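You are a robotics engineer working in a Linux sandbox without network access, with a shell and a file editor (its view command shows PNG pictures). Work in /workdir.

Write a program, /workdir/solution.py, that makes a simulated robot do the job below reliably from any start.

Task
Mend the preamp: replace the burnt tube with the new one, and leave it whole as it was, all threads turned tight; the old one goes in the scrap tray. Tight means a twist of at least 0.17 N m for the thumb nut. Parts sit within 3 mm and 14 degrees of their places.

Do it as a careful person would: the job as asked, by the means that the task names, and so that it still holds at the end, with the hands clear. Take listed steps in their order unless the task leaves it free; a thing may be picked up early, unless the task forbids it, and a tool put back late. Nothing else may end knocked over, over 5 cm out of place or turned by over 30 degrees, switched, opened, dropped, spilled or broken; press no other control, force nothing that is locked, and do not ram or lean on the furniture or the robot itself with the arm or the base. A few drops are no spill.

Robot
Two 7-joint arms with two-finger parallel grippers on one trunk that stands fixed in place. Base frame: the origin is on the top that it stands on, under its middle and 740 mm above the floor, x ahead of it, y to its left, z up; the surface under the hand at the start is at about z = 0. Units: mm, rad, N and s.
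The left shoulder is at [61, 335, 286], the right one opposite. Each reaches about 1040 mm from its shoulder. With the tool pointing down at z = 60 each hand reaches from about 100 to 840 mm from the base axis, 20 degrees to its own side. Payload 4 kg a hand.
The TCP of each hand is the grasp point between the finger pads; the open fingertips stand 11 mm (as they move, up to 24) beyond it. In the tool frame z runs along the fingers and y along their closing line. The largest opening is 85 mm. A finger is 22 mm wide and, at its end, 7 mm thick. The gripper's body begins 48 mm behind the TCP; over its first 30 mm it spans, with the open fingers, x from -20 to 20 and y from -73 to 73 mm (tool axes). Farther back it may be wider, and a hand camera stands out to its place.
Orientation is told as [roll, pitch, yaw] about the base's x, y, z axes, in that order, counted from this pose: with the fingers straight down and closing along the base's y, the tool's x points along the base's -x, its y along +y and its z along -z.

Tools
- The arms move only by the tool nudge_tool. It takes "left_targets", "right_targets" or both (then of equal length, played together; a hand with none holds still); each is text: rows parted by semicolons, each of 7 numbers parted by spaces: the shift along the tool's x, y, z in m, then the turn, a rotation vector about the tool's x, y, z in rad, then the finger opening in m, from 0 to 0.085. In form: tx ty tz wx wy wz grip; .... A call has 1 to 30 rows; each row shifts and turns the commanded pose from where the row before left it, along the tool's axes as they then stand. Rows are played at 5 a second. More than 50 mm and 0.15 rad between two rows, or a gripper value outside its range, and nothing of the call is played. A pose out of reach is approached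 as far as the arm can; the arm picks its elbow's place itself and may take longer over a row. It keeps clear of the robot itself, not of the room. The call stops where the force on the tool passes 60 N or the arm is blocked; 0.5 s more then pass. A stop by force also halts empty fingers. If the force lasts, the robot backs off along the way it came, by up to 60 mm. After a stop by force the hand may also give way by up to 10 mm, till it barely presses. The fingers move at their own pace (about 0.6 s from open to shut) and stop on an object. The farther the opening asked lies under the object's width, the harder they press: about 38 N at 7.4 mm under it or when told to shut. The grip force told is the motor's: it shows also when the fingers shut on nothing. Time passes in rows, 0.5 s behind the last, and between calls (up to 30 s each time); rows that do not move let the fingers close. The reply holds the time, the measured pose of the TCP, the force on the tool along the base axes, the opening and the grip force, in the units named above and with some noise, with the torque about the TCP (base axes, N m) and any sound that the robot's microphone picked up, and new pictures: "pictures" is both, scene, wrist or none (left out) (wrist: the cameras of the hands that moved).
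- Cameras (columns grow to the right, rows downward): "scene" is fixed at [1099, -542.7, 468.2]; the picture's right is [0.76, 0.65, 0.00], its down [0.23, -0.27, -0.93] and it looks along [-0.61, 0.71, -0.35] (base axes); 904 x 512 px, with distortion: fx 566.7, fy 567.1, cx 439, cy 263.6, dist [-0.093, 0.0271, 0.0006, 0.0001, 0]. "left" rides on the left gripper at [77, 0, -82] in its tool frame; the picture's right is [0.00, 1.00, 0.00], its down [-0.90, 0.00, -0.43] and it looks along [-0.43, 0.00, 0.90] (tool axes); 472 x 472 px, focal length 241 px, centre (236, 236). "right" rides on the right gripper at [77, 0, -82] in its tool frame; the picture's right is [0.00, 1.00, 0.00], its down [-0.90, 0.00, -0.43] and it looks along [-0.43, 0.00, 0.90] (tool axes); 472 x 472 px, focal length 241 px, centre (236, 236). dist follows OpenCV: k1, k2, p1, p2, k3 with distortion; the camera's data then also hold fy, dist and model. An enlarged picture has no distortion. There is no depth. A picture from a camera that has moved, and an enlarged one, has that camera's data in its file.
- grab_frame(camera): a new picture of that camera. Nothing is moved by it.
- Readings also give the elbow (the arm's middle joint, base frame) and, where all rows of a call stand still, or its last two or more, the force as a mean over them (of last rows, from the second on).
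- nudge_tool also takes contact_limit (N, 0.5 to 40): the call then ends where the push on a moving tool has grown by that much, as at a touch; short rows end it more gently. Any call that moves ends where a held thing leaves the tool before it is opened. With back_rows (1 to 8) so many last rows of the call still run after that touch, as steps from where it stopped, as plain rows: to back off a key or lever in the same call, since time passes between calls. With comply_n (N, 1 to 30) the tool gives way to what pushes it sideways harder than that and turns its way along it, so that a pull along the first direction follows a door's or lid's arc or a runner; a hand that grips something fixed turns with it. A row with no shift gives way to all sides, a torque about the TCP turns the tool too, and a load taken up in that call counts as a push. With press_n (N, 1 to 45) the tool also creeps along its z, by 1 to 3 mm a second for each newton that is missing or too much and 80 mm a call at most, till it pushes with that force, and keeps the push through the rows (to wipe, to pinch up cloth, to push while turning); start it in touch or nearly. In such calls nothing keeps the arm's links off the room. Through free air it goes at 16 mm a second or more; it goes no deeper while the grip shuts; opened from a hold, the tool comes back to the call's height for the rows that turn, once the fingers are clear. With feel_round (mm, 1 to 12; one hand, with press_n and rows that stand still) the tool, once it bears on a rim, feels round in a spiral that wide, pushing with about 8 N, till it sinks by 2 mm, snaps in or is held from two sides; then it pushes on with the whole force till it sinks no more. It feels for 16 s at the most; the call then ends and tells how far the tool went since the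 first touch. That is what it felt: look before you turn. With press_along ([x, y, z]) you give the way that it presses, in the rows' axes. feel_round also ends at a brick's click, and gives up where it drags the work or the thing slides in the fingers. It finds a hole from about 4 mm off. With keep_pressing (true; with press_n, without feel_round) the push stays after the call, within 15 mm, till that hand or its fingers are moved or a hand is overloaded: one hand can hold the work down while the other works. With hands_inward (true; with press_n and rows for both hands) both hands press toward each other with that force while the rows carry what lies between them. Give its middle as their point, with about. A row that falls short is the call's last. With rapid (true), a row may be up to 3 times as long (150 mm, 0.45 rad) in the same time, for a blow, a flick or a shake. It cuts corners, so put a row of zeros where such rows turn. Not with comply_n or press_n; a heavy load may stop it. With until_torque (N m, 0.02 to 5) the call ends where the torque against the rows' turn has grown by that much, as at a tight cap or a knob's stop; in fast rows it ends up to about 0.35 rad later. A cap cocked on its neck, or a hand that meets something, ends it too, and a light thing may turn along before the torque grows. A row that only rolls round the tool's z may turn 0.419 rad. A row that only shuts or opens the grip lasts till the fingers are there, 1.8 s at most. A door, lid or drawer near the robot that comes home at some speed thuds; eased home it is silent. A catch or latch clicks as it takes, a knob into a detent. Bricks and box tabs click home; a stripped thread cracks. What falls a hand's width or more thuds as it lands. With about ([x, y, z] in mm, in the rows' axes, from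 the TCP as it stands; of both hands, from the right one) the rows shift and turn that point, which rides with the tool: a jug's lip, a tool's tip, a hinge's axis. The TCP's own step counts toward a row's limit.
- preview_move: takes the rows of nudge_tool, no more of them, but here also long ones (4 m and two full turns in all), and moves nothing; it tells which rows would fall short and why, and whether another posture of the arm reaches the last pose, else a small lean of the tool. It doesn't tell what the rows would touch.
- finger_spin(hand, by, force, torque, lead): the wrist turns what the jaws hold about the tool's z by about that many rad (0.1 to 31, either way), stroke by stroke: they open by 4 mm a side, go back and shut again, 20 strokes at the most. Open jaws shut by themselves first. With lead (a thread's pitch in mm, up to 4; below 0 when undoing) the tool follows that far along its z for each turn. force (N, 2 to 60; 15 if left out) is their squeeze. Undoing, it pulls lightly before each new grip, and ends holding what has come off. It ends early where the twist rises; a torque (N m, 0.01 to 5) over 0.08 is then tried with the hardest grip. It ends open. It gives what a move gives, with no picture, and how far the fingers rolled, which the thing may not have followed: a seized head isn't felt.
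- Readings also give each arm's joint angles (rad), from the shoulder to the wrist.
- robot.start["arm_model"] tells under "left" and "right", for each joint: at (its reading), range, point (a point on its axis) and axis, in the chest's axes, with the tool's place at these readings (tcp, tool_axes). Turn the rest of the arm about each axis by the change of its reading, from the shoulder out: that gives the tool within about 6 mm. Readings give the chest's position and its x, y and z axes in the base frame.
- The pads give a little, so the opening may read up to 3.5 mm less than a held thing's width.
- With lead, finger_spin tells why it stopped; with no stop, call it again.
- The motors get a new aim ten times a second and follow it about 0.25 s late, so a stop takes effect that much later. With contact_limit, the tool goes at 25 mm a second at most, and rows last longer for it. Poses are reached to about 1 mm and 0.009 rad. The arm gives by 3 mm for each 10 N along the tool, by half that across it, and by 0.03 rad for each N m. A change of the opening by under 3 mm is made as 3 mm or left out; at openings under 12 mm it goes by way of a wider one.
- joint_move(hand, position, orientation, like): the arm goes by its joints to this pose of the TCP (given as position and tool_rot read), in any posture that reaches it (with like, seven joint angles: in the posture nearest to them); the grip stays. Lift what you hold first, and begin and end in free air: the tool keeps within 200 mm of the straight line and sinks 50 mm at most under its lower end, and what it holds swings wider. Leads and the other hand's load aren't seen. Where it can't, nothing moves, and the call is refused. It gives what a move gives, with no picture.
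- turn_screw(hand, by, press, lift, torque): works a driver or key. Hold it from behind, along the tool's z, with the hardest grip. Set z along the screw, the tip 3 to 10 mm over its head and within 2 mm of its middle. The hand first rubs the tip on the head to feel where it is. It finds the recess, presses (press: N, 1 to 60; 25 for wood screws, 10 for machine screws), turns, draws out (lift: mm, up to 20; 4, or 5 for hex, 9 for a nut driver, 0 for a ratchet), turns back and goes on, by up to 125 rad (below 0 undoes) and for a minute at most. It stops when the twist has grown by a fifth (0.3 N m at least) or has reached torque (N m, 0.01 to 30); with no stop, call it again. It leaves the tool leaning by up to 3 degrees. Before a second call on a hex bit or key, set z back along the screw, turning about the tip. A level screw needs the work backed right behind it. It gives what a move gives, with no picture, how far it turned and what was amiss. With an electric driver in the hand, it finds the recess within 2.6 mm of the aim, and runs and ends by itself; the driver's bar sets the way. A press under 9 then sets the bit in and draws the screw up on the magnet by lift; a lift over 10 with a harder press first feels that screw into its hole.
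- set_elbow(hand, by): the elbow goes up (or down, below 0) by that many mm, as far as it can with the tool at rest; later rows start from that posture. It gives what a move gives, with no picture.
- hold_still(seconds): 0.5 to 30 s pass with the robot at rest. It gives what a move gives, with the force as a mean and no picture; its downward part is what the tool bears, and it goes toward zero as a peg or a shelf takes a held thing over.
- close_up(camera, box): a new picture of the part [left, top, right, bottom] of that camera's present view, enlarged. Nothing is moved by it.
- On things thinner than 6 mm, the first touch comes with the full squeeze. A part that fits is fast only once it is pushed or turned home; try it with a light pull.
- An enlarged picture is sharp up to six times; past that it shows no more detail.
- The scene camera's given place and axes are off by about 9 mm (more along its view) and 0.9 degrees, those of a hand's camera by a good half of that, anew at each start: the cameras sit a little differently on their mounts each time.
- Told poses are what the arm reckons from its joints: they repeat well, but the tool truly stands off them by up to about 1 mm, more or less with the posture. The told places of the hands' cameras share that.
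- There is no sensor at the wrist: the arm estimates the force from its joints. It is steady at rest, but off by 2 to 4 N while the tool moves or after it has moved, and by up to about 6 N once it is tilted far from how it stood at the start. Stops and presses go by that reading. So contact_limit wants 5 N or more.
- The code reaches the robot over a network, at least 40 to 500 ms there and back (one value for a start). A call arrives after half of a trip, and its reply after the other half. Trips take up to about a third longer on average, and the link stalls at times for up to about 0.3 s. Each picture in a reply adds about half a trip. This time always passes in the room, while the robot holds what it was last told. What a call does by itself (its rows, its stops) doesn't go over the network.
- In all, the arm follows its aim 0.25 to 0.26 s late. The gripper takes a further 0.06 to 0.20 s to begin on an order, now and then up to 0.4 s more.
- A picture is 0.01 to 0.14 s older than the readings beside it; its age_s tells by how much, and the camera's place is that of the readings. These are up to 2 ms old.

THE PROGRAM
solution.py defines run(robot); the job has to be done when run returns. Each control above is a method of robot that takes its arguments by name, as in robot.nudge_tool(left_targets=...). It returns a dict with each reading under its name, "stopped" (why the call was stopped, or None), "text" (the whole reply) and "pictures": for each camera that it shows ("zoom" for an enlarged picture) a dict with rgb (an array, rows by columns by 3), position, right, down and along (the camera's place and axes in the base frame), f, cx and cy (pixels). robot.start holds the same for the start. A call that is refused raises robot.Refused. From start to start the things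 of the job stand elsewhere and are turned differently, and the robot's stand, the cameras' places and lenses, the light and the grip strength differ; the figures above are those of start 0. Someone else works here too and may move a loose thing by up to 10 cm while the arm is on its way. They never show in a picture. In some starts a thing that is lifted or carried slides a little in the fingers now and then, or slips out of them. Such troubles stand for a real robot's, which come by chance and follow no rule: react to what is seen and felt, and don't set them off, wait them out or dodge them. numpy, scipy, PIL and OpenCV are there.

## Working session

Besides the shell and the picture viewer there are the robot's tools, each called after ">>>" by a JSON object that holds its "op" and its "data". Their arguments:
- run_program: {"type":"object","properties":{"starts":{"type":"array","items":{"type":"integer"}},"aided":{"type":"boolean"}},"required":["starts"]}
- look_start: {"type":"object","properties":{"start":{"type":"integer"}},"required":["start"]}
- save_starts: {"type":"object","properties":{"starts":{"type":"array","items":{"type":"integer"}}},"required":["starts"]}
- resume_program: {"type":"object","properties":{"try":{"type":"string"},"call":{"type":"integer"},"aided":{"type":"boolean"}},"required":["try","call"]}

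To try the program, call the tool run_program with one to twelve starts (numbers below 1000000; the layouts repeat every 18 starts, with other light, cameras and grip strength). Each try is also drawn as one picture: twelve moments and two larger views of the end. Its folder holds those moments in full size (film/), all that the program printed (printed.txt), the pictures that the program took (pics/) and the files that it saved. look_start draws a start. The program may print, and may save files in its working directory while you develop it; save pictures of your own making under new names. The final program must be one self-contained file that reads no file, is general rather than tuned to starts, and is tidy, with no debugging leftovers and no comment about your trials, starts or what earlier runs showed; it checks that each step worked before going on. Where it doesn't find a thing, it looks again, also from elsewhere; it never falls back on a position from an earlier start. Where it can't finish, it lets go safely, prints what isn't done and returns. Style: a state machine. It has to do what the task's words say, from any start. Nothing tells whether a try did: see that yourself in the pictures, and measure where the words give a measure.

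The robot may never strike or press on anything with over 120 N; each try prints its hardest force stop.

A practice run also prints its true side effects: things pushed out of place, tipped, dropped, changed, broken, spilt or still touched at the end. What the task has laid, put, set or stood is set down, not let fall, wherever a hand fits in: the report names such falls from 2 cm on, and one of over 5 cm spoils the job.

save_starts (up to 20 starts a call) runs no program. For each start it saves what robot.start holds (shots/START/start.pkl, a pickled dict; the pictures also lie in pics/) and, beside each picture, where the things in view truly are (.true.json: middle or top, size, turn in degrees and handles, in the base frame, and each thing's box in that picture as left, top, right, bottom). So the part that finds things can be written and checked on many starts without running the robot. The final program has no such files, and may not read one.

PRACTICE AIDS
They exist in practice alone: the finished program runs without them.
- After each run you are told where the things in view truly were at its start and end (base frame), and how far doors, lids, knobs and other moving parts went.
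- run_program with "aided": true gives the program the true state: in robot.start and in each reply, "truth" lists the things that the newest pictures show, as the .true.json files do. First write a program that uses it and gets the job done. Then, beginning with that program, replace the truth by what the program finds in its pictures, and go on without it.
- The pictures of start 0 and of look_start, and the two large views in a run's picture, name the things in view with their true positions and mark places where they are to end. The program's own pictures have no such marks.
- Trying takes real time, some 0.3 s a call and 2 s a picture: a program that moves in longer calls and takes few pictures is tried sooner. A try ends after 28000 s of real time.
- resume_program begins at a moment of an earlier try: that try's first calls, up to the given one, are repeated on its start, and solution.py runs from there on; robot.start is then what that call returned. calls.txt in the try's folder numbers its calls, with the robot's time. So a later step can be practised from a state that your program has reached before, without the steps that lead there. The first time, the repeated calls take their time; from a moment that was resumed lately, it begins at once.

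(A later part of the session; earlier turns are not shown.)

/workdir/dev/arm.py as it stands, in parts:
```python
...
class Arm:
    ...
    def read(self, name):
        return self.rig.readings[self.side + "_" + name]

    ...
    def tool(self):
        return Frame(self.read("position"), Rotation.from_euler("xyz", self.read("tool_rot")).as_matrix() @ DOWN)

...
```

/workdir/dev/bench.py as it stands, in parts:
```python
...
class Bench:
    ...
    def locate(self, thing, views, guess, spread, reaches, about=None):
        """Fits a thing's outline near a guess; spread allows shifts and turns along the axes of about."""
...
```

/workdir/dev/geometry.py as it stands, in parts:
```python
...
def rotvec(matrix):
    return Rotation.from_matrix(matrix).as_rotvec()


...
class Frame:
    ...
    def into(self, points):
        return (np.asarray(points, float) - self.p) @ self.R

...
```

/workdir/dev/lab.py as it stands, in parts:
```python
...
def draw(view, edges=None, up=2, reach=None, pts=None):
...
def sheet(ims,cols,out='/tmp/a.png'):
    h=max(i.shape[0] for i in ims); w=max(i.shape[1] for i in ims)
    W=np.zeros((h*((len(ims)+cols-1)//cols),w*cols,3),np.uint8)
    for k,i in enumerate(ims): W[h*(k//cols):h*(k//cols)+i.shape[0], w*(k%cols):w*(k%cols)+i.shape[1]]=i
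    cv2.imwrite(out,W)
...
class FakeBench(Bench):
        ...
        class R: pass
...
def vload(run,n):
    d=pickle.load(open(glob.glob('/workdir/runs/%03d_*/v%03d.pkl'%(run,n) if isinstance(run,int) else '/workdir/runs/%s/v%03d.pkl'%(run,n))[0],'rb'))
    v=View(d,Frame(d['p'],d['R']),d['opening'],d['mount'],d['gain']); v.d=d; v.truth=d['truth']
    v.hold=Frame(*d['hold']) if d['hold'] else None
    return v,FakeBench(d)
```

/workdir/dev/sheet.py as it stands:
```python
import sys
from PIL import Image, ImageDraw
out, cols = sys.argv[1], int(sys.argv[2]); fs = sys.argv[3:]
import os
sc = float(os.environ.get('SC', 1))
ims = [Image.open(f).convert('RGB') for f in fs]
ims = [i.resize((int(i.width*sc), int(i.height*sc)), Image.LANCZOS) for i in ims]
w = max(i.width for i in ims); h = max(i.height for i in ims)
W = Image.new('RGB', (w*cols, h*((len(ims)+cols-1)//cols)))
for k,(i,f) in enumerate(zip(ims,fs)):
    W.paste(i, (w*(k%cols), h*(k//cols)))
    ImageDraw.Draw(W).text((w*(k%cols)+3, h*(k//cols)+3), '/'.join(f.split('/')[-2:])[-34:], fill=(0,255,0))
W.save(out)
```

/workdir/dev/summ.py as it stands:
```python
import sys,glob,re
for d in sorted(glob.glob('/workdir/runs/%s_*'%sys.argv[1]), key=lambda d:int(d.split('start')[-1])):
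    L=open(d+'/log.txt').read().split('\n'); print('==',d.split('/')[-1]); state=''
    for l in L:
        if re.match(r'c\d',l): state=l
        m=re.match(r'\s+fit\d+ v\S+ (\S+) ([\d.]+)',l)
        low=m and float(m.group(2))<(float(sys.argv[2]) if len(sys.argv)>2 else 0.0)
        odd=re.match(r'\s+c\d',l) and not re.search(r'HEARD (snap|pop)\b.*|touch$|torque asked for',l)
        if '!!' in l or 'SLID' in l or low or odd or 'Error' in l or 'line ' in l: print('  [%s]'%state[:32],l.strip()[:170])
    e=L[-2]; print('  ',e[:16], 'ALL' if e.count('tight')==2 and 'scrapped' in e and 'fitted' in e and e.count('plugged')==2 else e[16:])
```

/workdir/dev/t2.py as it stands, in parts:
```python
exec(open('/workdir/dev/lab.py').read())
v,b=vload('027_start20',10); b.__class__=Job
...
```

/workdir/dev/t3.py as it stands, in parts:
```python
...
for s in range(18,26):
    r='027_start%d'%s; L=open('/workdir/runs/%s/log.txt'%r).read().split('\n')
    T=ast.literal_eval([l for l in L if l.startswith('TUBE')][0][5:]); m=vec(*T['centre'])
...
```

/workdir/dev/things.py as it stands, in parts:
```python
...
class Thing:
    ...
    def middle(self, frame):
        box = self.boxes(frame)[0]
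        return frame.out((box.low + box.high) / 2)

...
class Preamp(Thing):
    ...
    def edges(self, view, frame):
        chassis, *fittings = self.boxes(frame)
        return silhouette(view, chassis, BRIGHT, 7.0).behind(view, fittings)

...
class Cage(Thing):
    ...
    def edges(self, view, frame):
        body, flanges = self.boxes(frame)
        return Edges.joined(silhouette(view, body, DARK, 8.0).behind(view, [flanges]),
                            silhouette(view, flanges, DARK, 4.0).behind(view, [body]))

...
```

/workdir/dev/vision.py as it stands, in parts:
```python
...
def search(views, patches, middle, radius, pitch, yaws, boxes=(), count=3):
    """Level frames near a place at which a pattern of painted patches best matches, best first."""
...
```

>>> {"op": "run_program", "data": {"starts": [1,2,3,5,9,10,16,7]}}

```text
start 1: the program ran to its end; ended at 1243 s after 427 calls; force stops 0; side effects: none; picture: runs/028_start1/film.png
truly, at the start (base frame, mm): tube cage middle [555.0, 60.0, 106.0], turned 90.0 degrees; tube middle [555.0, 35.0, 96.0], turned 90.0 degrees; tube middle [599.0, -233.0, 19.0], turned -156.0 degrees; thumb nut middle [555.0, -34.0, 73.0], turned 90.0 degrees; thumb nut middle [555.0, 154.0, 73.0], turned 90.0 degrees; burnt tube middle [555.0, 85.0, 96.0], turned 90.0 degrees; scrap tray top [560.0, 275.0, 13.0], turned 90.0 degrees; preamp leaflet middle [250.0, 70.0, 133.0], turned 90.0 degrees; tube preamp middle [527.0, 60.0, 61.0], turned 90.0 degrees; brown work board middle [560.0, 70.0, 13.0], turned 90.0 degrees
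truly, at the end (base frame, mm): tube cage middle [555.0, 61.0, 106.0], turned 90.0 degrees; tube middle [555.0, 35.0, 96.0], turned 90.0 degrees; tube middle [555.0, 85.0, 96.0], turned 89.0 degrees; thumb nut middle [555.0, -34.0, 73.0], turned -114.0 degrees; thumb nut middle [555.0, 154.0, 73.0], turned -45.0 degrees; burnt tube middle [557.0, 273.0, 28.0], turned -92.0 degrees; scrap tray top [560.0, 275.0, 13.0], turned 90.0 degrees; teal band shirt middle [351.0, 631.0, 35.0], its own corners (two of the hem, then the upper outer ends) [[291.0, 607.0, 1.0], [341.0, 654.0, 1.0], [457.0, 621.0, 1.0], [375.0, 592.0, 1.0]], the middle of its top edge [367.0, 610.0, 77.0], 17% lying open; scrap tray middle [560.0, 275.0, 20.0], turned 90.0 degrees
set_down_new_tube: the new tube did not get down onto its place
pull_old_tube: the right hand did not get to its pose: it fell short
inspect: the scrap tray is nowhere to be seen
inspect: the scrap tray is nowhere to be seen
inspect: the scrap tray is nowhere to be seen
Not done: the last look at the work failed.

start 2: the program ran to its end; ended at 1442 s after 566 calls; force stops 0; side effects: none; picture: runs/028_start2/film.png
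truly, at the start (base frame, mm): tube cage middle [555.0, 10.0, 106.0], turned 90.0 degrees; tube middle [555.0, -15.0, 96.0], turned 90.0 degrees; tube middle [522.0, -169.0, 24.0], turned -12.0 degrees; thumb nut middle [555.0, -84.0, 73.0], turned 90.0 degrees; thumb nut middle [555.0, 104.0, 73.0], turned 90.0 degrees; burnt tube middle [555.0, 35.0, 96.0], turned 90.0 degrees; scrap tray top [560.0, 225.0, 13.0], turned 90.0 degrees; tube preamp middle [527.0, 10.0, 61.0], turned 90.0 degrees; preamp leaflet middle [250.0, 20.0, 133.0], turned 90.0 degrees; scrap tray middle [560.0, 225.0, 20.0], turned 90.0 degrees; brown work board middle [560.0, 20.0, 13.0], turned 90.0 degrees
truly, at the end (base frame, mm): tube cage middle [557.0, 9.0, 106.0], turned 89.0 degrees; tube middle [556.0, -16.0, 96.0], turned 89.0 degrees; tube middle [557.0, 34.0, 96.0], turned 90.0 degrees; thumb nut middle [555.0, -85.0, 73.0], turned -38.0 degrees; thumb nut middle [558.0, 103.0, 73.0], turned 19.0 degrees; burnt tube middle [557.0, 232.0, 28.0], turned -94.0 degrees; scrap tray top [560.0, 225.0, 13.0], turned 90.0 degrees; teal band shirt middle [351.0, 581.0, 35.0], its own corners (two of the hem, then the upper outer ends) [[291.0, 557.0, 1.0], [341.0, 604.0, 1.0], [457.0, 571.0, 1.0], [375.0, 542.0, 1.0]], the middle of its top edge [367.0, 560.0, 77.0], 17% lying open; scrap tray middle [560.0, 225.0, 20.0], turned 90.0 degrees
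set_down_new_tube: the new tube did not get down onto its place
set_down_new_tube: the new tube did not get down onto its place
scrap_old_tube: the right hand did not get to its pose: it fell short
take_cage: the right hand did not get to its pose: it fell short
inspect: the scrap tray is nowhere to be seen
inspect: the burnt tube is nowhere to be seen
inspect: the burnt tube is nowhere to be seen
Not done: the last look at the work failed.

start 3: the program ran to its end; ended at 596 s after 217 calls; force stops 0; side effects: none; picture: runs/028_start3/film.png
truly, at the start (base frame, mm): tube cage middle [555.0, 10.0, 106.0], turned 90.0 degrees; tube middle [555.0, -15.0, 96.0], turned 90.0 degrees; tube middle [463.0, -213.0, 24.0], turned -141.0 degrees; thumb nut middle [555.0, -84.0, 73.0], turned 90.0 degrees; thumb nut middle [555.0, 104.0, 73.0], turned 90.0 degrees; burnt tube middle [555.0, 35.0, 96.0], turned 90.0 degrees; scrap tray top [560.0, 225.0, 13.0], turned 90.0 degrees; tube preamp middle [527.0, 10.0, 61.0], turned 90.0 degrees; preamp leaflet middle [250.0, 20.0, 133.0], turned 90.0 degrees; brown work board middle [560.0, 20.0, 13.0], turned 90.0 degrees
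truly, at the end (base frame, mm): tube cage middle [668.0, 111.0, 52.0], turned 90.0 degrees; tube middle [554.0, -15.0, 96.0], turned 90.0 degrees; tube middle [621.0, 43.0, 24.0], turned -179.0 degrees; thumb nut middle [588.0, -100.0, 71.0], turned -20.0 degrees; thumb nut middle [589.0, 120.0, 71.0], turned 49.0 degrees; burnt tube middle [563.0, 233.0, 28.0], turned -93.0 degrees; scrap tray top [560.0, 225.0, 13.0], turned 90.0 degrees; teal band shirt middle [351.0, 581.0, 35.0], its own corners (two of the hem, then the upper outer ends) [[291.0, 557.0, 1.0], [342.0, 604.0, 1.0], [457.0, 570.0, 1.0], [376.0, 542.0, 1.0]], the middle of its top edge [367.0, 560.0, 77.0], 17% lying open; scrap tray middle [560.0, 225.0, 20.0], turned 90.0 degrees
fetch_new_tube: the new tube is no longer where it was seen
fetch_new_tube: the new tube is no longer where it was seen
plug_new_tube: the new tube did not go into the socket
plug_new_tube: the new tube did not go into the socket
plug_new_tube: the new tube did not go into the socket
put_away: there is no free way for the right hand
fly: there is no free way for the right hand
Not done: the new tube is loose, not plugged; the cage is parked, not fitted; the right thumb nut is parked, not tight; the left thumb nut is parked, not tight.

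start 5: the program ran to its end; ended at 1062 s after 354 calls; force stops 0; side effects: none; picture: runs/028_start5/film.png
truly, at the start (base frame, mm): tube cage middle [456.0, 46.0, 106.0], turned 135.0 degrees; tube middle [474.0, 28.0, 96.0], turned 135.0 degrees; tube middle [731.0, -155.0, 15.0], turned 170.0 degrees; thumb nut middle [523.0, -21.0, 73.0], turned 135.0 degrees; thumb nut middle [390.0, 112.0, 73.0], turned 135.0 degrees; burnt tube middle [438.0, 64.0, 96.0], turned 135.0 degrees; scrap tray top [308.0, 202.0, 13.0], turned 135.0 degrees; preamp leaflet middle [234.0, -162.0, 133.0], turned 135.0 degrees; tube preamp middle [436.0, 26.0, 61.0], turned 135.0 degrees; scrap tray middle [308.0, 202.0, 20.0], turned 135.0 degrees
truly, at the end (base frame, mm): tube cage middle [457.0, 47.0, 106.0], turned 135.0 degrees; tube middle [474.0, 29.0, 96.0], turned 135.0 degrees; tube middle [438.0, 65.0, 96.0], turned 135.0 degrees; thumb nut middle [522.0, -20.0, 73.0], turned -69.0 degrees; thumb nut middle [390.0, 114.0, 73.0], turned 61.0 degrees; burnt tube middle [300.0, 208.0, 28.0], turned -43.0 degrees; scrap tray top [307.0, 201.0, 13.0], turned 135.0 degrees
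unscrew_nut: the left hand did not get to its pose: it fell short
take_cage: the right hand did not get to its pose: it fell short
inspect: there is no free way for the left hand
inspect: there is no free way for the left hand
inspect: there is no free way for the left hand
Not done: the last look at the work failed.

start 9: the program ran to its end; ended at 640 s after 209 calls; force stops 0; side effects: none; picture: runs/028_start9/film.png
truly, at the start (base frame, mm): tube cage middle [505.0, 10.0, 106.0], turned 90.0 degrees; tube middle [505.0, -15.0, 96.0], turned 90.0 degrees; tube middle [434.0, -194.0, 24.0], turned -93.0 degrees; thumb nut middle [505.0, -84.0, 73.0], turned 90.0 degrees; thumb nut middle [505.0, 104.0, 73.0], turned 90.0 degrees; burnt tube middle [505.0, 35.0, 96.0], turned 90.0 degrees; scrap tray top [510.0, 225.0, 13.0], turned 90.0 degrees; scrap tray middle [510.0, 225.0, 20.0], turned 90.0 degrees; tube preamp middle [477.0, 10.0, 61.0], turned 90.0 degrees; preamp leaflet middle [200.0, 20.0, 133.0], turned 90.0 degrees; brown work board middle [510.0, 20.0, 13.0], turned 90.0 degrees
truly, at the end (base frame, mm): tube cage middle [617.0, 60.0, 52.0], turned 90.0 degrees; tube middle [505.0, -15.0, 96.0], turned 90.0 degrees; tube middle [512.0, -188.0, 54.0], turned 81.0 degrees; thumb nut middle [539.0, -101.0, 71.0], turned 51.0 degrees; thumb nut middle [539.0, 121.0, 71.0], turned -26.0 degrees; burnt tube middle [506.0, 228.0, 28.0], turned -86.0 degrees; scrap tray top [509.0, 225.0, 13.0], turned 90.0 degrees; teal band shirt middle [301.0, 581.0, 35.0], its own corners (two of the hem, then the upper outer ends) [[241.0, 557.0, 1.0], [291.0, 604.0, 1.0], [407.0, 571.0, 1.0], [325.0, 542.0, 1.0]], the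 middle of its top edge [317.0, 560.0, 77.0], 17% lying open; scrap tray middle [509.0, 225.0, 20.0], turned 90.0 degrees
fetch_new_tube: the left hand did not get to its pose: it fell short
plug_new_tube: the new tube did not go into the socket
plug_new_tube: the new tube did not go into the socket
plug_new_tube: the new tube did not go into the socket
Not done: the new tube is standing, not plugged; the cage is parked, not fitted; the right thumb nut is parked, not tight; the left thumb nut is parked, not tight.

start 10: the program ran to its end; ended at 84 s after 39 calls; force stops 0; side effects: none; picture: runs/028_start10/film.png
truly, at the start (base frame, mm): tube cage middle [456.0, 46.0, 106.0], turned 135.0 degrees; tube middle [474.0, 28.0, 96.0], turned 135.0 degrees; tube middle [683.0, -129.0, 19.0], turned 12.0 degrees; thumb nut middle [523.0, -21.0, 73.0], turned 135.0 degrees; thumb nut middle [390.0, 112.0, 73.0], turned 135.0 degrees; burnt tube middle [438.0, 64.0, 96.0], turned 135.0 degrees; scrap tray top [308.0, 202.0, 13.0], turned 135.0 degrees; preamp leaflet middle [234.0, -162.0, 133.0], turned 135.0 degrees; tube preamp middle [436.0, 26.0, 61.0], turned 135.0 degrees; scrap tray middle [308.0, 202.0, 20.0], turned 135.0 degrees; brown work board middle [453.0, 57.0, 13.0], turned 135.0 degrees
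truly, at the end (base frame, mm): tube cage middle [456.0, 46.0, 106.0], turned 135.0 degrees; tube middle [474.0, 28.0, 96.0], turned 135.0 degrees; tube middle [699.0, -307.0, 15.0], turned 106.0 degrees; thumb nut middle [523.0, -21.0, 73.0], turned 135.0 degrees; thumb nut middle [390.0, 112.0, 73.0], turned 135.0 degrees; burnt tube middle [438.0, 64.0, 96.0], turned 135.0 degrees; scrap tray top [308.0, 202.0, 13.0], turned 135.0 degrees
set_down_new_tube: there is no free way for the right hand
set_down_new_tube: there is no free way for the right hand
set_down_new_tube: there is no free way for the right hand
fly: there is no free way for the right hand
Not done: the burnt tube is plugged, not scrapped; the new tube is loose, not plugged.

start 16: the program ran to its end; ended at 821 s after 296 calls; force stops 0; side effects: none; picture: runs/028_start16/film.png
truly, at the start (base frame, mm): tube cage middle [555.0, 10.0, 106.0], turned 90.0 degrees; tube middle [555.0, -15.0, 96.0], turned 90.0 degrees; tube middle [473.0, -225.0, 24.0], turned 49.0 degrees; thumb nut middle [555.0, -84.0, 73.0], turned 90.0 degrees; thumb nut middle [555.0, 104.0, 73.0], turned 90.0 degrees; burnt tube middle [555.0, 35.0, 96.0], turned 90.0 degrees; scrap tray top [552.0, 202.0, 13.0], turned -87.0 degrees; preamp leaflet middle [250.0, 20.0, 133.0], turned 90.0 degrees; tube preamp middle [527.0, 10.0, 61.0], turned 90.0 degrees; scrap tray middle [552.0, 202.0, 20.0], turned -87.0 degrees; brown work board middle [560.0, 20.0, 13.0], turned 90.0 degrees
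truly, at the end (base frame, mm): tube cage middle [668.0, 112.0, 52.0], turned 90.0 degrees; tube middle [555.0, -15.0, 96.0], turned 90.0 degrees; tube middle [562.0, -196.0, 54.0], turned -96.0 degrees; thumb nut middle [589.0, -101.0, 71.0], turned -15.0 degrees; thumb nut middle [590.0, 121.0, 71.0], turned -84.0 degrees; burnt tube middle [549.0, 201.0, 28.0], turned -77.0 degrees; scrap tray top [552.0, 202.0, 13.0], turned -87.0 degrees; teal band shirt middle [351.0, 581.0, 35.0], its own corners (two of the hem, then the upper outer ends) [[291.0, 557.0, 1.0], [341.0, 604.0, 1.0], [457.0, 571.0, 1.0], [375.0, 542.0, 1.0]], the middle of its top edge [367.0, 560.0, 77.0], 17% lying open; scrap tray middle [552.0, 202.0, 20.0], turned -87.0 degrees
take_new_tube: the new tube does not stand in the holder
refind_tube: the new tube is nowhere to be seen
refind_tube: the new tube is nowhere to be seen
fetch_new_tube: the new tube is no longer where it was seen
fetch_new_tube: the new tube is no longer where it was seen
fetch_new_tube: the fingers find no room round the new tube
Not done: the new tube is loose, not plugged; the cage is parked, not fitted; the right thumb nut is parked, not tight; the left thumb nut is parked, not tight.

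start 7: the program ran to its end; ended at 622 s after 222 calls; force stops 0; side effects: none; picture: runs/028_start7/film.png
truly, at the start (base frame, mm): tube cage middle [555.0, 110.0, 106.0], turned 90.0 degrees; tube middle [555.0, 85.0, 96.0], turned 90.0 degrees; tube middle [562.0, -293.0, 15.0], turned 96.0 degrees; thumb nut middle [555.0, 16.0, 73.0], turned 90.0 degrees; thumb nut middle [555.0, 204.0, 73.0], turned 90.0 degrees; burnt tube middle [555.0, 135.0, 96.0], turned 90.0 degrees; scrap tray top [560.0, 325.0, 13.0], turned 90.0 degrees; preamp leaflet middle [250.0, 120.0, 133.0], turned 90.0 degrees; tube preamp middle [527.0, 110.0, 61.0], turned 90.0 degrees
truly, at the end (base frame, mm): tube cage middle [668.0, 210.0, 52.0], turned 90.0 degrees; tube middle [556.0, 84.0, 96.0], turned 90.0 degrees; tube middle [560.0, -91.0, 54.0], turned 90.0 degrees; thumb nut middle [591.0, -1.0, 71.0], turned -88.0 degrees; thumb nut middle [590.0, 219.0, 71.0], turned -11.0 degrees; burnt tube middle [558.0, 328.0, 28.0], turned -87.0 degrees; scrap tray top [560.0, 325.0, 13.0], turned 90.0 degrees; scrap tray middle [560.0, 325.0, 20.0], turned 90.0 degrees; teal band shirt middle [351.0, 681.0, 35.0], its own corners (two of the hem, then the upper outer ends) [[291.0, 657.0, 1.0], [342.0, 704.0, 1.0], [457.0, 670.0, 1.0], [376.0, 642.0, 1.0]], the middle of its top edge [367.0, 660.0, 77.0], 17% lying open
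survey: the right hand did not get to its pose: it fell short
plug_new_tube: the new tube did not go into the socket
plug_new_tube: the new tube did not go into the socket
plug_new_tube: the new tube did not go into the socket
Not done: the new tube is standing, not plugged; the cage is parked, not fitted; the right thumb nut is parked, not tight; the left thumb nut is parked, not tight.
```

```bash
cd /workdir/dev && python3 summ.py 028 0.5
```

```text
== 028_start1
  [c30 t72 set_down_new_tube right] !! c37 the new tube did not get down onto its place
  [c138 t460 pull_old_tube] !! c148 the right hand did not get to its pose: it fell short
  [c162 t516 scrap_old_tube right] fit037 v033 see_load:burnt_tube 0.74 [-4.8 -0.3  1.1] [0.2 0.9 0.1] SLID
  [c324 t1031 inspect] fit075 v063 recognise:scrap_tray 0.44 [-1.2 -1.1 -0. ] [0.  0.  0.3]
  [c324 t1031 inspect] fit076 v068 recognise:scrap_tray 0.42 [-1.9 -4.9  0. ] [0.  0.  0.4]
  [c324 t1031 inspect] fit077 v072 recognise:scrap_tray 0.46 [ 1.2 -0.   0. ] [0.  0.  7.2]
  [c324 t1031 inspect] !! c357 the scrap tray is nowhere to be seen
  [c357 t1100 inspect] fit078 v079 recognise:scrap_tray 0.38 [-1.3  0.4  0. ] [0.  0.  0.3]
  [c357 t1100 inspect] fit079 v084 recognise:scrap_tray 0.22 [-0.2 -0.   0. ] [0.  0.  0.4]
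  [c357 t1100 inspect] fit080 v088 recognise:scrap_tray 0.48 [-1.1 -5.9  0. ] [ 0.   0.  -0.2]
  [c357 t1100 inspect] !! c391 the scrap tray is nowhere to be seen
  [c391 t1169 inspect] fit081 v095 recognise:scrap_tray 0.39 [-1.5  4.6  0. ] [0.  0.  0.3]
  [c391 t1169 inspect] fit082 v100 recognise:scrap_tray 0.41 [-2.3 -5.5  0. ] [0.  0.  0.4]
  [c391 t1169 inspect] fit083 v104 recognise:scrap_tray 0.46 [-2.1 -0.   0. ] [ 0.   0.  -0.2]
  [c391 t1169 inspect] !! c425 the scrap tray is nowhere to be seen
   end c427 t1243 [ ALL
== 028_start2
  [c61 t121 set_down_new_tube right] !! c68 the new tube did not get down onto its place
  [c68 t132 set_down_new_tube right] !! c74 the new tube did not get down onto its place
  [c74 t140 set_down_new_tube right] fit014 v021 see_load:new_tube 0.91 [-5.8  0.  -2.7] [-0.  -1.6 -0.1] SLID
  [c191 t528 scrap_old_tube right] !! c193 the right hand did not get to its pose: it fell short
  [c229 t600 take_cage] !! c230 the right hand did not get to its pose: it fell short
  [c395 t1132 inspect] fit087 v074 recognise:scrap_tray 0.31 [-0.   0.9  0. ] [0.  0.  0.1]
  [c395 t1132 inspect] !! c428 the scrap tray is nowhere to be seen
  [c428 t1192 inspect] fit089 v093 recognise:burnt_tube 0.17 [-0.2  7.  -2. ] [-6.6  0.1 -0. ]
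  [c428 t1192 inspect] fit090 v096 recognise:burnt_tube 0.13 [ 0.4 -1.6  2.2] [-0.8  0.1 -0. ]
  [c428 t1192 inspect] fit091 v098 recognise:burnt_tube 0.01 [ 0.   1.3 -0. ] [-1.7  0.   0. ]
  [c428 t1192 inspect] fit092 v099 recognise:burnt_tube 0.00 [0. 0. 0.] [0. 0. 0.]
  [c428 t1192 inspect] fit093 v101 recognise:burnt_tube 0.32 [-0.1 -6.3  4.5] [168.2  -0.   -0.3]
  [c428 t1192 inspect] fit094 v102 recognise:burnt_tube 0.01 [-0.1  2.9  1.9] [-4.3 -0.1 -0. ]
  [c428 t1192 inspect] fit095 v104 recognise:burnt_tube 0.27 [-0.5  1.  10.2] [ 4.8 -0.3 -0. ]
  [c428 t1192 inspect] fit096 v105 recognise:burnt_tube 0.21 [-0.6 -1.1  2.3] [-3.7 -0.4  0. ]
  [c428 t1192 inspect] fit097 v107 recognise:burnt_tube 0.25 [-0.2  3.3  0.8] [ 2.4 -0.   0. ]
  [c428 t1192 inspect] fit098 v108 recognise:burnt_tube 0.15 [-0.1 -4.9 -0.9] [ 6.9 -0.1  0. ]
  [c428 t1192 inspect] fit099 v110 recognise:burnt_tube 0.01 [0.1 3.7 2. ] [-4.3  0.1  0. ]
  [c428 t1192 inspect] fit100 v112 recognise:burnt_tube 0.08 [-0.7 -3.1 -4.3] [ 4.6 -0.7 -0. ]
  [c428 t1192 inspect] fit101 v114 recognise:burnt_tube 0.17 [-0.  -2.1  1.1] [ 0.3 -0.1 -0. ]
  [c428 t1192 inspect] fit102 v115 recognise:burnt_tube 0.07 [-0.1 -1.4  3. ] [ 4.4 -0.  -0. ]
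  [c428 t1192 inspect] fit103 v117 recognise:burnt_tube 0.24 [-0.2 -4.7 -0.2] [-0.7 -0.1  0. ]
  [c428 t1192 inspect] fit104 v118 recognise:burnt_tube 0.29 [-0.3  6.7 -0.5] [-2.6 -0.9  0. ]
  [c428 t1192 inspect] !! c497 the burnt tube is nowhere to be seen
  [c497 t1314 inspect] fit106 v123 recognise:burnt_tube 0.18 [  0.   -3.5 -14.9] [ 3.4 -0.  -0. ]
  [c497 t1314 inspect] fit107 v126 recognise:burnt_tube 0.19 [ -0.   -3.5 -15.1] [ 4.  -0.1 -0. ]
  [c497 t1314 inspect] fit108 v128 recognise:burnt_tube 0.00 [0. 0. 0.] [0. 0. 0.]
  [c497 t1314 inspect] fit109 v129 recognise:burnt_tube 0.07 [-0.   1.9  0.3] [-2.7 -0.  -0. ]
  [c497 t1314 inspect] fit110 v131 recognise:burnt_tube 0.30 [-0.5 -5.1  3. ] [ 1.7 -0.5 -0. ]
  [c497 t1314 inspect] fit111 v132 recognise:burnt_tube 0.00 [-0. -0.  0.] [ 0. -0.  0.]
  [c497 t1314 inspect] fit112 v135 recognise:burnt_tube 0.27 [ 0.2 -3.8  0.6] [ 2.3  0.1 -0. ]
  [c497 t1314 inspect] fit113 v137 recognise:burnt_tube 0.26 [-0.1  3.6  1.2] [ 1.9 -0.2  0. ]
  [c497 t1314 inspect] fit114 v138 recognise:burnt_tube 0.15 [-0.2 -4.9 -0.8] [ 6.8 -0.2 -0. ]
  [c497 t1314 inspect] fit115 v140 recognise:burnt_tube 0.10 [ 0.   5.2 -1.5] [-6.9  0.  -0. ]
  [c497 t1314 inspect] fit116 v141 recognise:burnt_tube 0.34 [-0.9  5.   3.7] [-0.7 -0.6  0. ]
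  [c497 t1314 inspect] fit117 v143 recognise:burnt_tube 0.26 [-0.2  1.2  1.3] [-1.4  0.   0. ]
  [c497 t1314 inspect] fit118 v144 recognise:burnt_tube 0.34 [-0.1  2.6 -9.2] [-2.3 -0.2 -0. ]
  [c497 t1314 inspect] fit119 v146 recognise:burnt_tube 0.20 [-0.1 -2.2 -2. ] [-0.6 -0.2  0. ]
  [c497 t1314 inspect] fit120 v147 recognise:burnt_tube 0.12 [-0.2 -5.2 10.8] [ 9.3 -0.1 -0. ]
  [c497 t1314 inspect] fit121 v149 recognise:burnt_tube 0.26 [-0.4 -4.5  2.7] [-0.6 -0.1  0. ]
  [c497 t1314 inspect] fit122 v150 recognise:burnt_tube 0.35 [ -0.3  11.  -16. ] [-177.4    0.     0.8]
  [c497 t1314 inspect] !! c564 the burnt tube is nowhere to be seen
   end c566 t1442 [ ALL
== 028_start3
  [c19 t45 fetch_new_tube] !! c25 the new tube is no longer where it was seen
  [c25 t61 fetch_new_tube] !! c31 the new tube is no longer where it was seen
  [c184 t547 plug_new_tube right] fit042 v039 see_load:new_tube 0.76 [ 8.2  0.4 -3.8] [-0.4 16.9  0.1] SLID
  [c184 t547 plug_new_tube right] !! c196 the new tube did not go into the socket
  [c196 t566 plug_new_tube right] fit044 v041 see_load:new_tube 0.69 [-14.7  -0.    0.2] [ 0.  -0.9  0. ] SLID
  [c196 t566 plug_new_tube right] !! c203 the new tube did not go into the socket
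  [c203 t574 plug_new_tube right] !! c210 the new tube did not go into the socket
  [c210 t583 plug_new_tube right] !! c210 there is no free way for the right hand
  [c210 t583 plug_new_tube right] !! c213 there is no free way for the right hand
   end c217 t596 [( 'cage', 'parked'), ('new tube', 'loose'), ('good tube', 'plugged'), ('burnt tube', 'scrapped'), ('right thumb nut', 'parked'), ('left thumb nut', 'parked')]
== 028_start5
  [c39 t84 unscrew_nut right thumb ] !! c41 the left hand did not get to its pose: it fell short
  [c192 t545 take_cage] !! c193 the right hand did not get to its pose: it fell short
  [c329 t1000 inspect] !! c336 there is no free way for the left hand
  [c336 t1016 inspect] !! c344 there is no free way for the left hand
  [c344 t1036 inspect] !! c352 there is no free way for the left hand
   end c354 t1062 [ ALL
== 028_start7
  [c0 t0 survey] !! c16 the right hand did not get to its pose: it fell short
  [c190 t569 plug_new_tube left] fit038 v038 see_load:new_tube 0.72 [-4.   0.5 -0.2] [-0.6 -7.6 -0. ] SLID
  [c190 t569 plug_new_tube left] !! c198 the new tube did not go into the socket
  [c198 t582 plug_new_tube left] !! c206 the new tube did not go into the socket
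  [c206 t592 plug_new_tube left] !! c213 the new tube did not go into the socket
  [c213 t600 plug_new_tube left] fit043 v043 see_load:new_tube 0.78 [ 4.6 -0.9 -0.3] [1.1 9.3 0. ] SLID
   end c222 t622 [( 'cage', 'parked'), ('new tube', 'standing'), ('good tube', 'plugged'), ('burnt tube', 'scrapped'), ('right thumb nut', 'parked'), ('left thumb nut', 'parked')]
== 028_start9
  [c19 t50 fetch_new_tube] !! c27 the left hand did not get to its pose: it fell short
  [c169 t574 plug_new_tube right] !! c180 the new tube did not go into the socket
  [c180 t592 plug_new_tube right] !! c191 the new tube did not go into the socket
  [c191 t606 plug_new_tube right] fit045 v040 see_load:new_tube 0.86 [ 5.6 -0.2 -0.9] [ 0.1 11.7  0. ] SLID
  [c191 t606 plug_new_tube right] !! c199 the new tube did not go into the socket
   end c209 t640 [( 'cage', 'parked'), ('new tube', 'standing'), ('good tube', 'plugged'), ('burnt tube', 'scrapped'), ('right thumb nut', 'parked'), ('left thumb nut', 'parked')]
== 028_start10
  [c32 t69 set_down_new_tube right] !! c32 there is no free way for the right hand
  [c32 t69 set_down_new_tube right] !! c32 there is no free way for the right hand
  [c32 t69 set_down_new_tube right] !! c32 there is no free way for the right hand
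  [c32 t69 set_down_new_tube right] !! c35 there is no free way for the right hand
   end c39 t84 [('c age', 'fitted'), ('new tube', 'loose'), ('good tube', 'plugged'), ('burnt tube', 'plugged'), ('right thumb nut', 'tight'), ('left thumb nut', 'tight')]
== 028_start16
  [c156 t496 take_new_tube] fit034 v029 take_new_tube:new_tube 0.28 [-3.34 -2.66  0.01  0.35 -0.03]
  [c156 t496 take_new_tube] !! c159 the new tube does not stand in the holder
  [c159 t504 refind_tube new tube] fit035 v030 refind_tube:new_tube 0.27 [-1.6 -1.5  0.6] [ 1.1  0.5 -0. ]
  [c159 t504 refind_tube new tube] fit036 v040 recognise:new_tube 0.48 [ -1.1  -1.3 -13.8] [ 0.6 -1.1 -0. ]
  [c159 t504 refind_tube new tube] fit037 v042 recognise:new_tube 0.49 [ -0.2  -0.2 -18.8] [178.2  -0.   -0.2]
  [c159 t504 refind_tube new tube] !! c193 the new tube is nowhere to be seen
  [c193 t579 refind_tube new tube] fit038 v046 refind_tube:new_tube 0.37 [-0.3 -4.3  0.4] [1.5 0.6 0. ]
  [c193 t579 refind_tube new tube] fit039 v048 recognise:new_tube 0.31 [-0.4  2.4  1.5] [-176.4    0.     0.5]
  [c193 t579 refind_tube new tube] fit041 v058 recognise:new_tube 0.48 [ -0.    1.2 -18.1] [178.3  -0.   -0.2]
  [c193 t579 refind_tube new tube] !! c228 the new tube is nowhere to be seen
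  [c228 t659 refind_tube new tube] fit042 v062 refind_tube:new_tube 0.34 [ 0.2 -4.3 -0. ] [ 1.3  1.1 -0. ]
  [c228 t659 refind_tube new tube] fit043 v067 recognise:new_tube 0.39 [-0.1 -4.1 -1.6] [172.    0.    0.3]
  [c253 t718 fetch_new_tube] fit045 v075 recognise:new_tube 0.49 [ -0.1  -1.2 -16. ] [ 0.2 -0.2 -0. ]
  [c253 t718 fetch_new_tube] fit047 v082 take_lying_tube:new_tube 0.21 [0.23 0.15 0.66 1.01 0.2 ]
  [c253 t718 fetch_new_tube] !! c274 the new tube is no longer where it was seen
  [c274 t766 fetch_new_tube] fit049 v088 take_lying_tube:new_tube 0.19 [ 0.3   0.68 -0.59  0.83  0.59]
  [c274 t766 fetch_new_tube] !! c288 the new tube is no longer where it was seen
  [c288 t800 fetch_new_tube] !! c294 the fingers find no room round the new tube
   end c296 t821 [( 'cage', 'parked'), ('new tube', 'loose'), ('good tube', 'plugged'), ('burnt tube', 'scrapped'), ('right thumb nut', 'parked'), ('left thumb nut', 'parked')]
```

```bash
cd /workdir/runs/028_start9 && grep -n "take_new_tube" log.txt | head -2; sed -n '/c15[0-9] t.*take_new_tube/,$p' log.txt | cut -c1-200 | head -50; awk -F' ' '{n=substr($1,2)+0; if (n>=160 && n<=192) print}' trace.txt | cut -c1-260
```

```text
56:c157 t549 take_new_tube
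57:   fit037 v032 take_new_tube:new_tube 0.77 [-0.28 -0.02  0.08  0.31 -1.27]
c157 t549 take_new_tube
   fit037 v032 take_new_tube:new_tube 0.77 [-0.28 -0.02  0.08  0.31 -1.27]
   fit038 v033 take_new_tube:new_tube 0.82 [ 0.42  0.35  0.22  0.2  -0.15]
   fit039 v034 take_new_tube:new_tube 0.91 [-0.08 -0.01  0.05  0.22 -0.04]
c169 t574 plug_new_tube right
   fit040 v035 see_preamp:preamp 1.00 [2.06 0.23 0.51]
   fit041 v036 see_load:new_tube 0.84 [-3.8  0.4 -1.2] [-0.5 -7.9 -0. ] 
   c179 right [505.2  35.5 146.7] [ 2.7 -0.4 -0.8] 27.3  stopped in row 4 (right hand): touch
   !! c180 the new tube did not go into the socket
c180 t592 plug_new_tube right
   fit042 v037 see_preamp:preamp 1.00 [ 0.25  0.1  -0.07]
   fit043 v038 see_load:new_tube 0.74 [ 0.1  0.2 -0.1] [-0.3 -0.2 -0. ] 
   c190 right [504.4  35.5 146.6] [ 3.4  1.4 -0.4] 27.3  stopped in row 5 (right hand): touch
   !! c191 the new tube did not go into the socket
c191 t606 plug_new_tube right
   fit044 v039 see_preamp:preamp 1.00 [-0.1   0.08  0.06]
   fit045 v040 see_load:new_tube 0.86 [ 5.6 -0.2 -0.9] [ 0.1 11.7  0. ] SLID
   c198 right [505.3  36.1 146.8] [ 2.3 -0.3  1. ] 27.3  stopped in row 5 (right hand): touch
   !! c199 the new tube did not go into the socket
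c199 t618 plug_new_tube right
   fit046 v041 see_load:new_tube 0.62 [-3.3 -0.3  1.6] [ 0.3 -4.9 -0. ] 
   c205 right [ 511.6 -188.7   91.6] [2.9 0.6 0.3] 27.3  stopped in row 17 (right hand): touch
end c209 t640 [('cage', 'parked'), ('new tube', 'standing'), ('good tube', 'plugged'), ('burnt tube', 'scrapped'), ('right thumb nut', 'parked'), ('left thumb nut', 'parked')]
c161 t561.9 nudge_tool right 18 {} p [ 491.9 -167.   145.9] yaw 2.31 tilt 0.01 off [1.6 0.1 0.1] 0.008 F [ 4.7 -1.8 -1.6] Mz 0.18 o 84.7 g 0.1 j [-0.05  0.62 -0.64  1.69  0.44  0.97  1.56] | 
c163 t564.6 nudge_tool right 4 {} p [ 513.2 -188.9  131.7] yaw 2.33 tilt 0.01 off [ 1.5 -0.1 -0. ] 0.009 F [ 2.2  1.1 -1.9] Mz 0.03 o 43.1 g 0.1 j [-0.09  0.67 -0.63  1.67  0.47  0.96  1.62] | 
c165 t566.5 nudge_tool right 2 {} p [ 513.3 -188.9  131.8] yaw 2.33 tilt 0.01 off [1.5 0.1 0.1] 0.005 F [ 1.1 -0.1 -2.8] Mz 0.08 o 43.1 g 0.0 j [-0.1   0.67 -0.64  1.66  0.46  0.96  1.63] | 
c166 t567.8 nudge_tool right 2 {} p [ 511.8 -189.1  131.7] yaw 2.33 tilt 0.01 off [ 1.4 -0.  -0. ] 0.005 F [ 2.6  0.3 -1.4] Mz 0.23 o 43.1 g 0.0 j [-0.1   0.67 -0.64  1.66  0.46  0.96  1.63] | 
c167 t570.7 nudge_tool right 10 {'contact_limit': 9.0} p [ 512.3 -188.8   92.4] yaw 2.33 tilt 0.01 off [1.9 0.3 0.7] 0.005 F [ 3.1  1.3 -1. ] Mz 0.34 o 43.1 g 0.1 j [-0.08  0.73 -0.59  1.7   0.51  0.87  1.59] | 
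c168 t572.4 nudge_tool right 2 {} p [ 512.3 -189.    92.4] yaw 2.33 tilt 0.01 off [1.9 0.1 0.7] 0.005 F [ 2.   1.6 -0.1] Mz 0.17 o 27.5 g 37.4 j [-0.08  0.73 -0.59  1.7   0.51  0.87  1.59] | 
c169 t573.9 nudge_tool right 3 {} p [ 511.4 -188.9  113.8] yaw 2.33 tilt 0.01 off [1.  0.2 0.1] 0.005 F [ 3.1  0.  -2.8] Mz 0.13 o 27.5 g 37.4 j [-0.09  0.69 -0.62  1.68  0.48  0.92  1.61] | 
c170 t578.8 nudge_tool right 19 {} p [503.7  34.4 159. ] yaw 0.90 tilt 0.01 off [ 0.9 -0.4 -0.2] 0.007 F [ 3.1  0.6 -2.1] Mz 0.09 o 27.5 g 37.8 j [ 0.54  0.77 -0.29  1.23  0.23  1.18  0.06] | 
c173 t582.1 nudge_tool right 3 {} p [505.6  34.5 148.4] yaw 0.91 tilt 0.14 off [ 1.3 -0.3  0.2] 0.007 F [ 4.1  0.1 -3.3] Mz 0.18 o 27.3 g 37.8 j [ 0.48  0.7  -0.32  1.42  0.22  0.92  0.07] | 
c174 t583.4 nudge_tool right 2 {} p [505.5  34.7 148.4] yaw 0.91 tilt 0.14 off [ 1.2 -0.1  0.2] 0.006 F [ 4.   0.2 -3.3] Mz 0.17 o 27.3 g 37.1 j [ 0.48  0.7  -0.32  1.42  0.22  0.92  0.07] | 
c175 t584.7 nudge_tool right 2 {} p [504.6  35.2 148.3] yaw 0.91 tilt 0.14 off [1.5 0.4 0.1] 0.006 F [ 2.7  0.2 -2.6] Mz 0.19 o 27.3 g 37.4 j [ 0.48  0.7  -0.32  1.42  0.22  0.92  0.07] | 
c176 t585.9 nudge_tool right 2 {} p [504.1  34.3 148.3] yaw 0.91 tilt 0.14 off [ 1.3 -0.1  0.1] 0.007 F [ 3.2  1.2 -1.9] Mz 0.27 o 27.3 g 37.7 j [ 0.48  0.7  -0.32  1.42  0.22  0.92  0.07] | 
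c177 t587.1 nudge_tool right 2 {} p [504.   34.3 148.2] yaw 0.91 tilt 0.14 off [ 1.  -0.6  0. ] 0.006 F [ 3.2  1.2 -2. ] Mz 0.26 o 27.3 g 37.6 j [ 0.48  0.7  -0.32  1.42  0.22  0.92  0.07] | 
c178 t588.4 nudge_tool right 2 {} p [504.7  35.3 148. ] yaw 0.91 tilt 0.14 off [ 1.4 -0.  -0.2] 0.006 F [ 3.2 -0.3 -4.6] Mz 0.28 o 27.3 g 37.3 j [ 0.48  0.7  -0.32  1.42  0.22  0.92  0.07] | 
c179 t590.2 nudge_tool right 15 {'contact_limit': 7.0} p [505.2  35.5 146.7] yaw 0.91 tilt 0.14 off [ 1.9  0.2 20.6] 0.007 F [ 2.7 -0.4 -0.8] Mz 0.29 o 27.3 g 37.6 j [ 0.48  0.71 -0.32  1.42  0.22  0.92  0.07] | 
c180 t591.7 nudge_tool right 3 {} p [504.4  35.9 166.4] yaw 0.91 tilt 0.14 off [-0.8  0.4 -0.3] 0.000 F [ 2.2  1.1 -4.3] Mz 0.33 o 27.3 g 37.7 j [ 0.48  0.68 -0.32  1.39  0.21  0.96  0.07] | 
c181 t593.4 nudge_tool right 4 {} p [503.6  34.6 157.4] yaw 0.90 tilt 0.13 off [-0.7 -0.2 -0.8] 0.008 F [ 3.3  0.2 -0.8] Mz 0.22 o 27.3 g 37.3 j [ 0.48  0.7  -0.33  1.4   0.21  0.96  0.07] | 
c184 t596.8 nudge_tool right 3 {} p [503.9  34.9 148.1] yaw 0.90 tilt 0.14 off [-0.5  0.1  0. ] 0.006 F [ 2.9  3.2 -1.9] Mz 0.23 o 27.3 g 36.9 j [ 0.48  0.7  -0.32  1.42  0.21  0.92  0.07] | 
c185 t598.0 nudge_tool right 2 {} p [503.8  34.9 147.9] yaw 0.90 tilt 0.14 off [-0.6  0.1 -0.2] 0.006 F [ 3.   3.2 -1.9] Mz 0.24 o 27.3 g 37.1 j [ 0.48  0.7  -0.32  1.42  0.21  0.92  0.07] | 
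c186 t599.3 nudge_tool right 2 {} p [503.8  34.9 147.9] yaw 0.90 tilt 0.14 off [-1.3  0.2 -0.2] 0.006 F [ 3.   3.1 -2.1] Mz 0.24 o 27.3 g 37.4 j [ 0.48  0.7  -0.32  1.42  0.21  0.92  0.07] | 
c187 t600.6 nudge_tool right 2 {} p [504.7  34.2 147.6] yaw 0.90 tilt 0.14 off [-1.  -0.3 -0.5] 0.006 F [ 1.   2.6 -2.4] Mz 0.24 o 27.3 g 37.2 j [ 0.48  0.7  -0.32  1.42  0.21  0.92  0.07] | 
c188 t601.9 nudge_tool right 2 {} p [505.3  34.9 147.5] yaw 0.90 tilt 0.14 off [-0.2 -0.2 -0.6] 0.006 F [ 1.5  1.4 -3.4] Mz 0.26 o 27.3 g 37.3 j [ 0.48  0.71 -0.32  1.42  0.21  0.92  0.07] | 
c189 t603.1 nudge_tool right 2 {} p [504.   34.8 147.6] yaw 0.90 tilt 0.14 off [-0.7 -0.2 -0.5] 0.006 F [ 2.3  1.7 -2.2] Mz 0.31 o 27.3 g 36.9 j [ 0.48  0.7  -0.32  1.42  0.21  0.92  0.07] | 
c190 t605.0 nudge_tool right 15 {'contact_limit': 7.0} p [504.4  35.5 146.6] yaw 0.90 tilt 0.14 off [-0.3  0.6 20.6] 0.006 F [ 3.4  1.4 -0.4] Mz 0.26 o 27.3 g 37.3 j [ 0.48  0.71 -0.32  1.42  0.21  0.92  0.07] | 
c191 t606.5 nudge_tool right 3 {} p [503.9  35.  166.4] yaw 0.90 tilt 0.14 off [-0.5 -0.5 -0.2] 0.002 F [ 1.1  1.7 -2. ] Mz 0.17 o 27.3 g 37.2 j [ 0.48  0.68 -0.33  1.4   0.2   0.96  0.07] | 
c192 t608.2 nudge_tool right 4 {} p [503.8  33.8 157.7] yaw 0.90 tilt 0.14 off [-0.7 -1.  -0.3] 0.004 F [ 2.7 -0.3 -3.1] Mz 0.23 o 27.3 g 37.1 j [ 0.47  0.69 -0.33  1.41  0.21  0.94  0.08] | 
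```

```bash
cd /workdir/runs/028_start9 && ls f0[34]*; SC=0.8 python3 /workdir/dev/sheet.py /tmp/a.png 4 f03[6-9]* f04[0-7]*
```

```text
f030_take_cage-cage.jpg
f031_see_load-cage.jpg
f032_see_load-cage.jpg
f033_see_preamp-preamp.jpg
f034_recognise-scrap_tray.jpg
f035_pull_old_tube-burnt_tube.jpg
f036_see_load-burnt_tube.jpg
f037_take_new_tube-new_tube.jpg
f038_take_new_tube-new_tube.jpg
f039_take_new_tube-new_tube.jpg
f040_see_preamp-preamp.jpg
f041_see_load-new_tube.jpg
f042_see_preamp-preamp.jpg
f043_see_load-new_tube.jpg
f044_see_preamp-preamp.jpg
f045_see_load-new_tube.jpg
f046_see_load-new_tube.jpg
```

View /tmp/a.png

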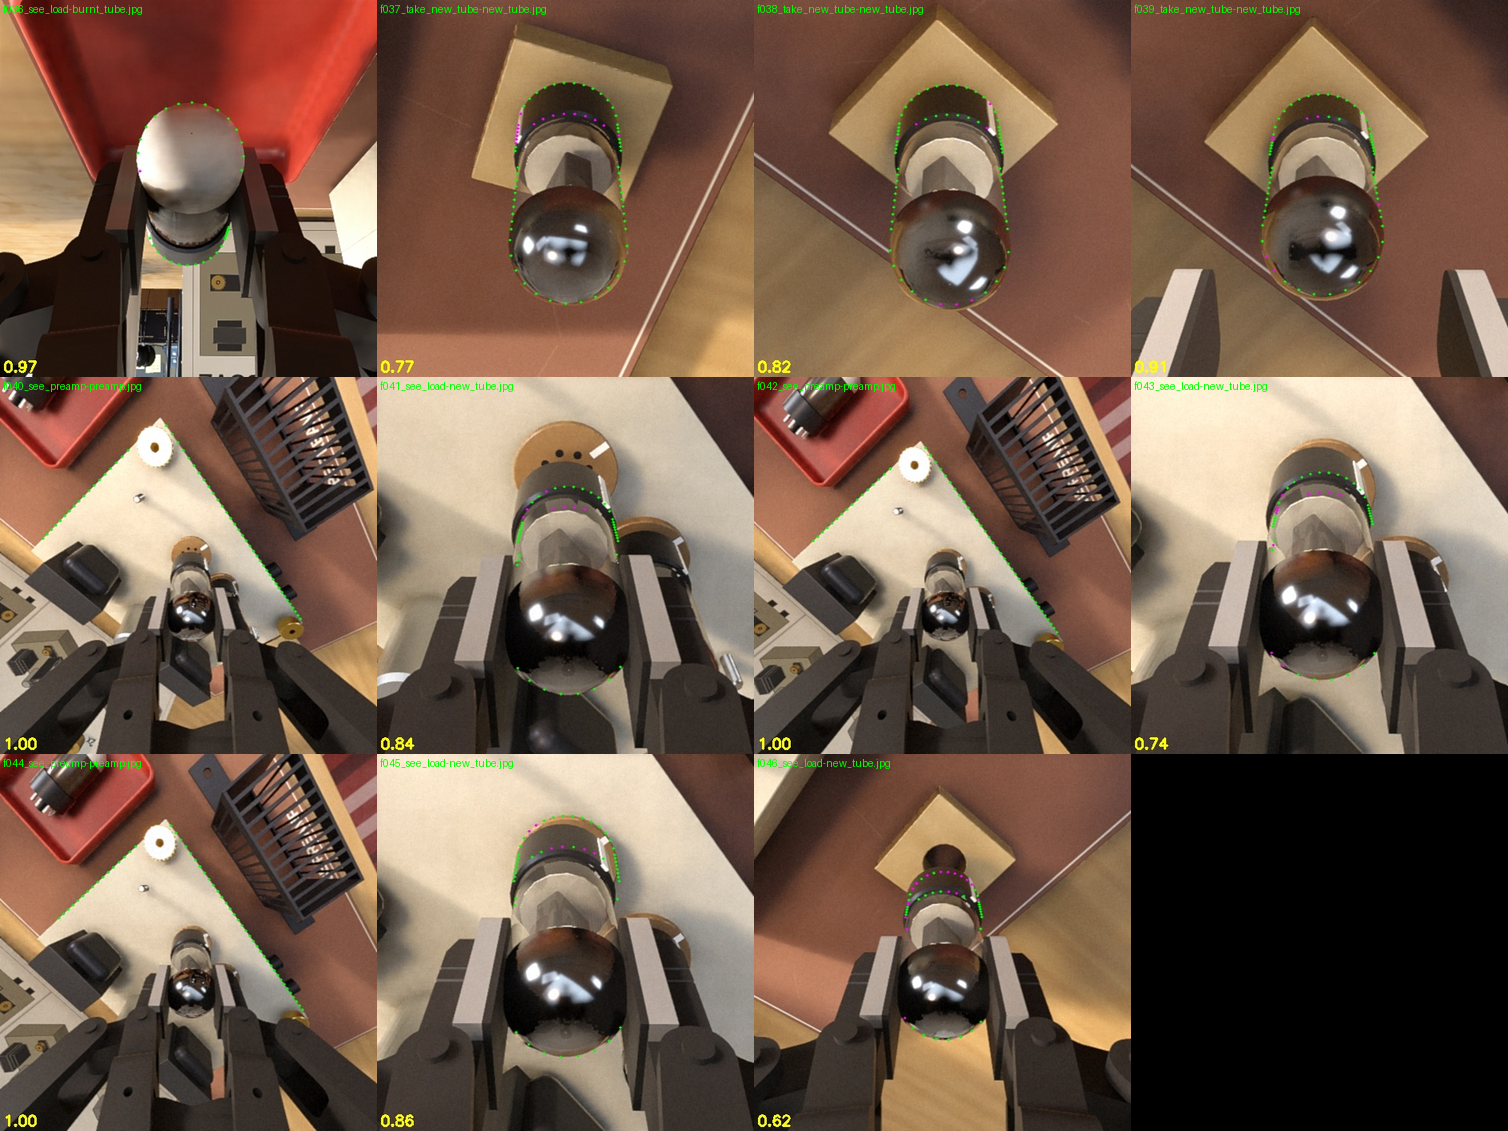

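```bash
cd /workdir/dev && cat > /tmp/q.py <<'E'
exec(open('/workdir/dev/lab.py').read())
import re
ims=[]
for run in ['028_start9','028_start7','028_start3','028_start1','028_start2','028_start5','026_start4']:
    L=open('/workdir/runs/%s/log.txt'%run).read()
    m=re.search(r'plug_new_tube.*?\n(?:.*\n)*?\s+fit\d+ v(\d+) see_load:new_tube (.*)',L)
    if not m: continue
    v,b=vload(run,int(m.group(1))); t=b.new; t.frame=None
    g=v.tool@v.hold
    f,s=b.locate(t,[v],g,t.play,t.reaches,v.tool)
    print(run,m.group(1),m.group(2),'first: %.2f'%s, v.tool.into(t.middle(f))-v.tool.into(t.middle(g)), np.degrees(v.tool.R.T@rotvec(f.R@g.R.T)))
    ims.append(draw(v,t.edges(v,g),1,1.3)); ims.append(draw(v,t.edges(v,f),1,1.3))
sheet([cv2.resize(i[20:450,100:372],None,fx=1.2,fy=1.2,interpolation=cv2.INTER_CUBIC) for i in ims],6)
E
python3 /tmp/q.py
```

```text
028_start9 036 0.84 [-3.8  0.4 -1.2] [-0.5 -7.9 -0. ]  first: 0.65 [-0.58 -0.4  -0.45] [ 0.5   1.73 -0.01]
028_start7 038 0.72 [-4.   0.5 -0.2] [-0.6 -7.6 -0. ] SLID first: 0.63 [ 0.44 -0.3  -0.62] [ 0.42  2.12 -0.01]
028_start3 039 0.76 [ 8.2  0.4 -3.8] [-0.4 16.9  0.1] SLID first: 0.67 [-0.47 -0.09 -0.34] [ 0.14  1.37 -0.  ]
028_start1 038 0.80 [ 0.1  0.1 -1.3] [-0.1  1.5  0. ]  first: 0.80 [ 0.13  0.08 -1.3 ] [-0.1   1.49  0.  ]
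028_start2 044 0.75 [-0.4 -0.  -0.2] [0.  1.1 0. ]  first: 0.75 [-0.44 -0.03 -0.2 ] [0.04 1.15 0.  ]
028_start5 034 0.69 [-0.6 -0.1 -0.6] [-0.   1.2  0. ]  first: 0.69 [-0.56 -0.1  -0.61] [-0.04  1.16  0.  ]
026_start4 051 0.62 [-0.91  0.23  0.07 -0.64  1.31 -0.  ] first: 0.67 [-0.08  0.54 -0.15] [-0.61  1.17 -0.01]
```

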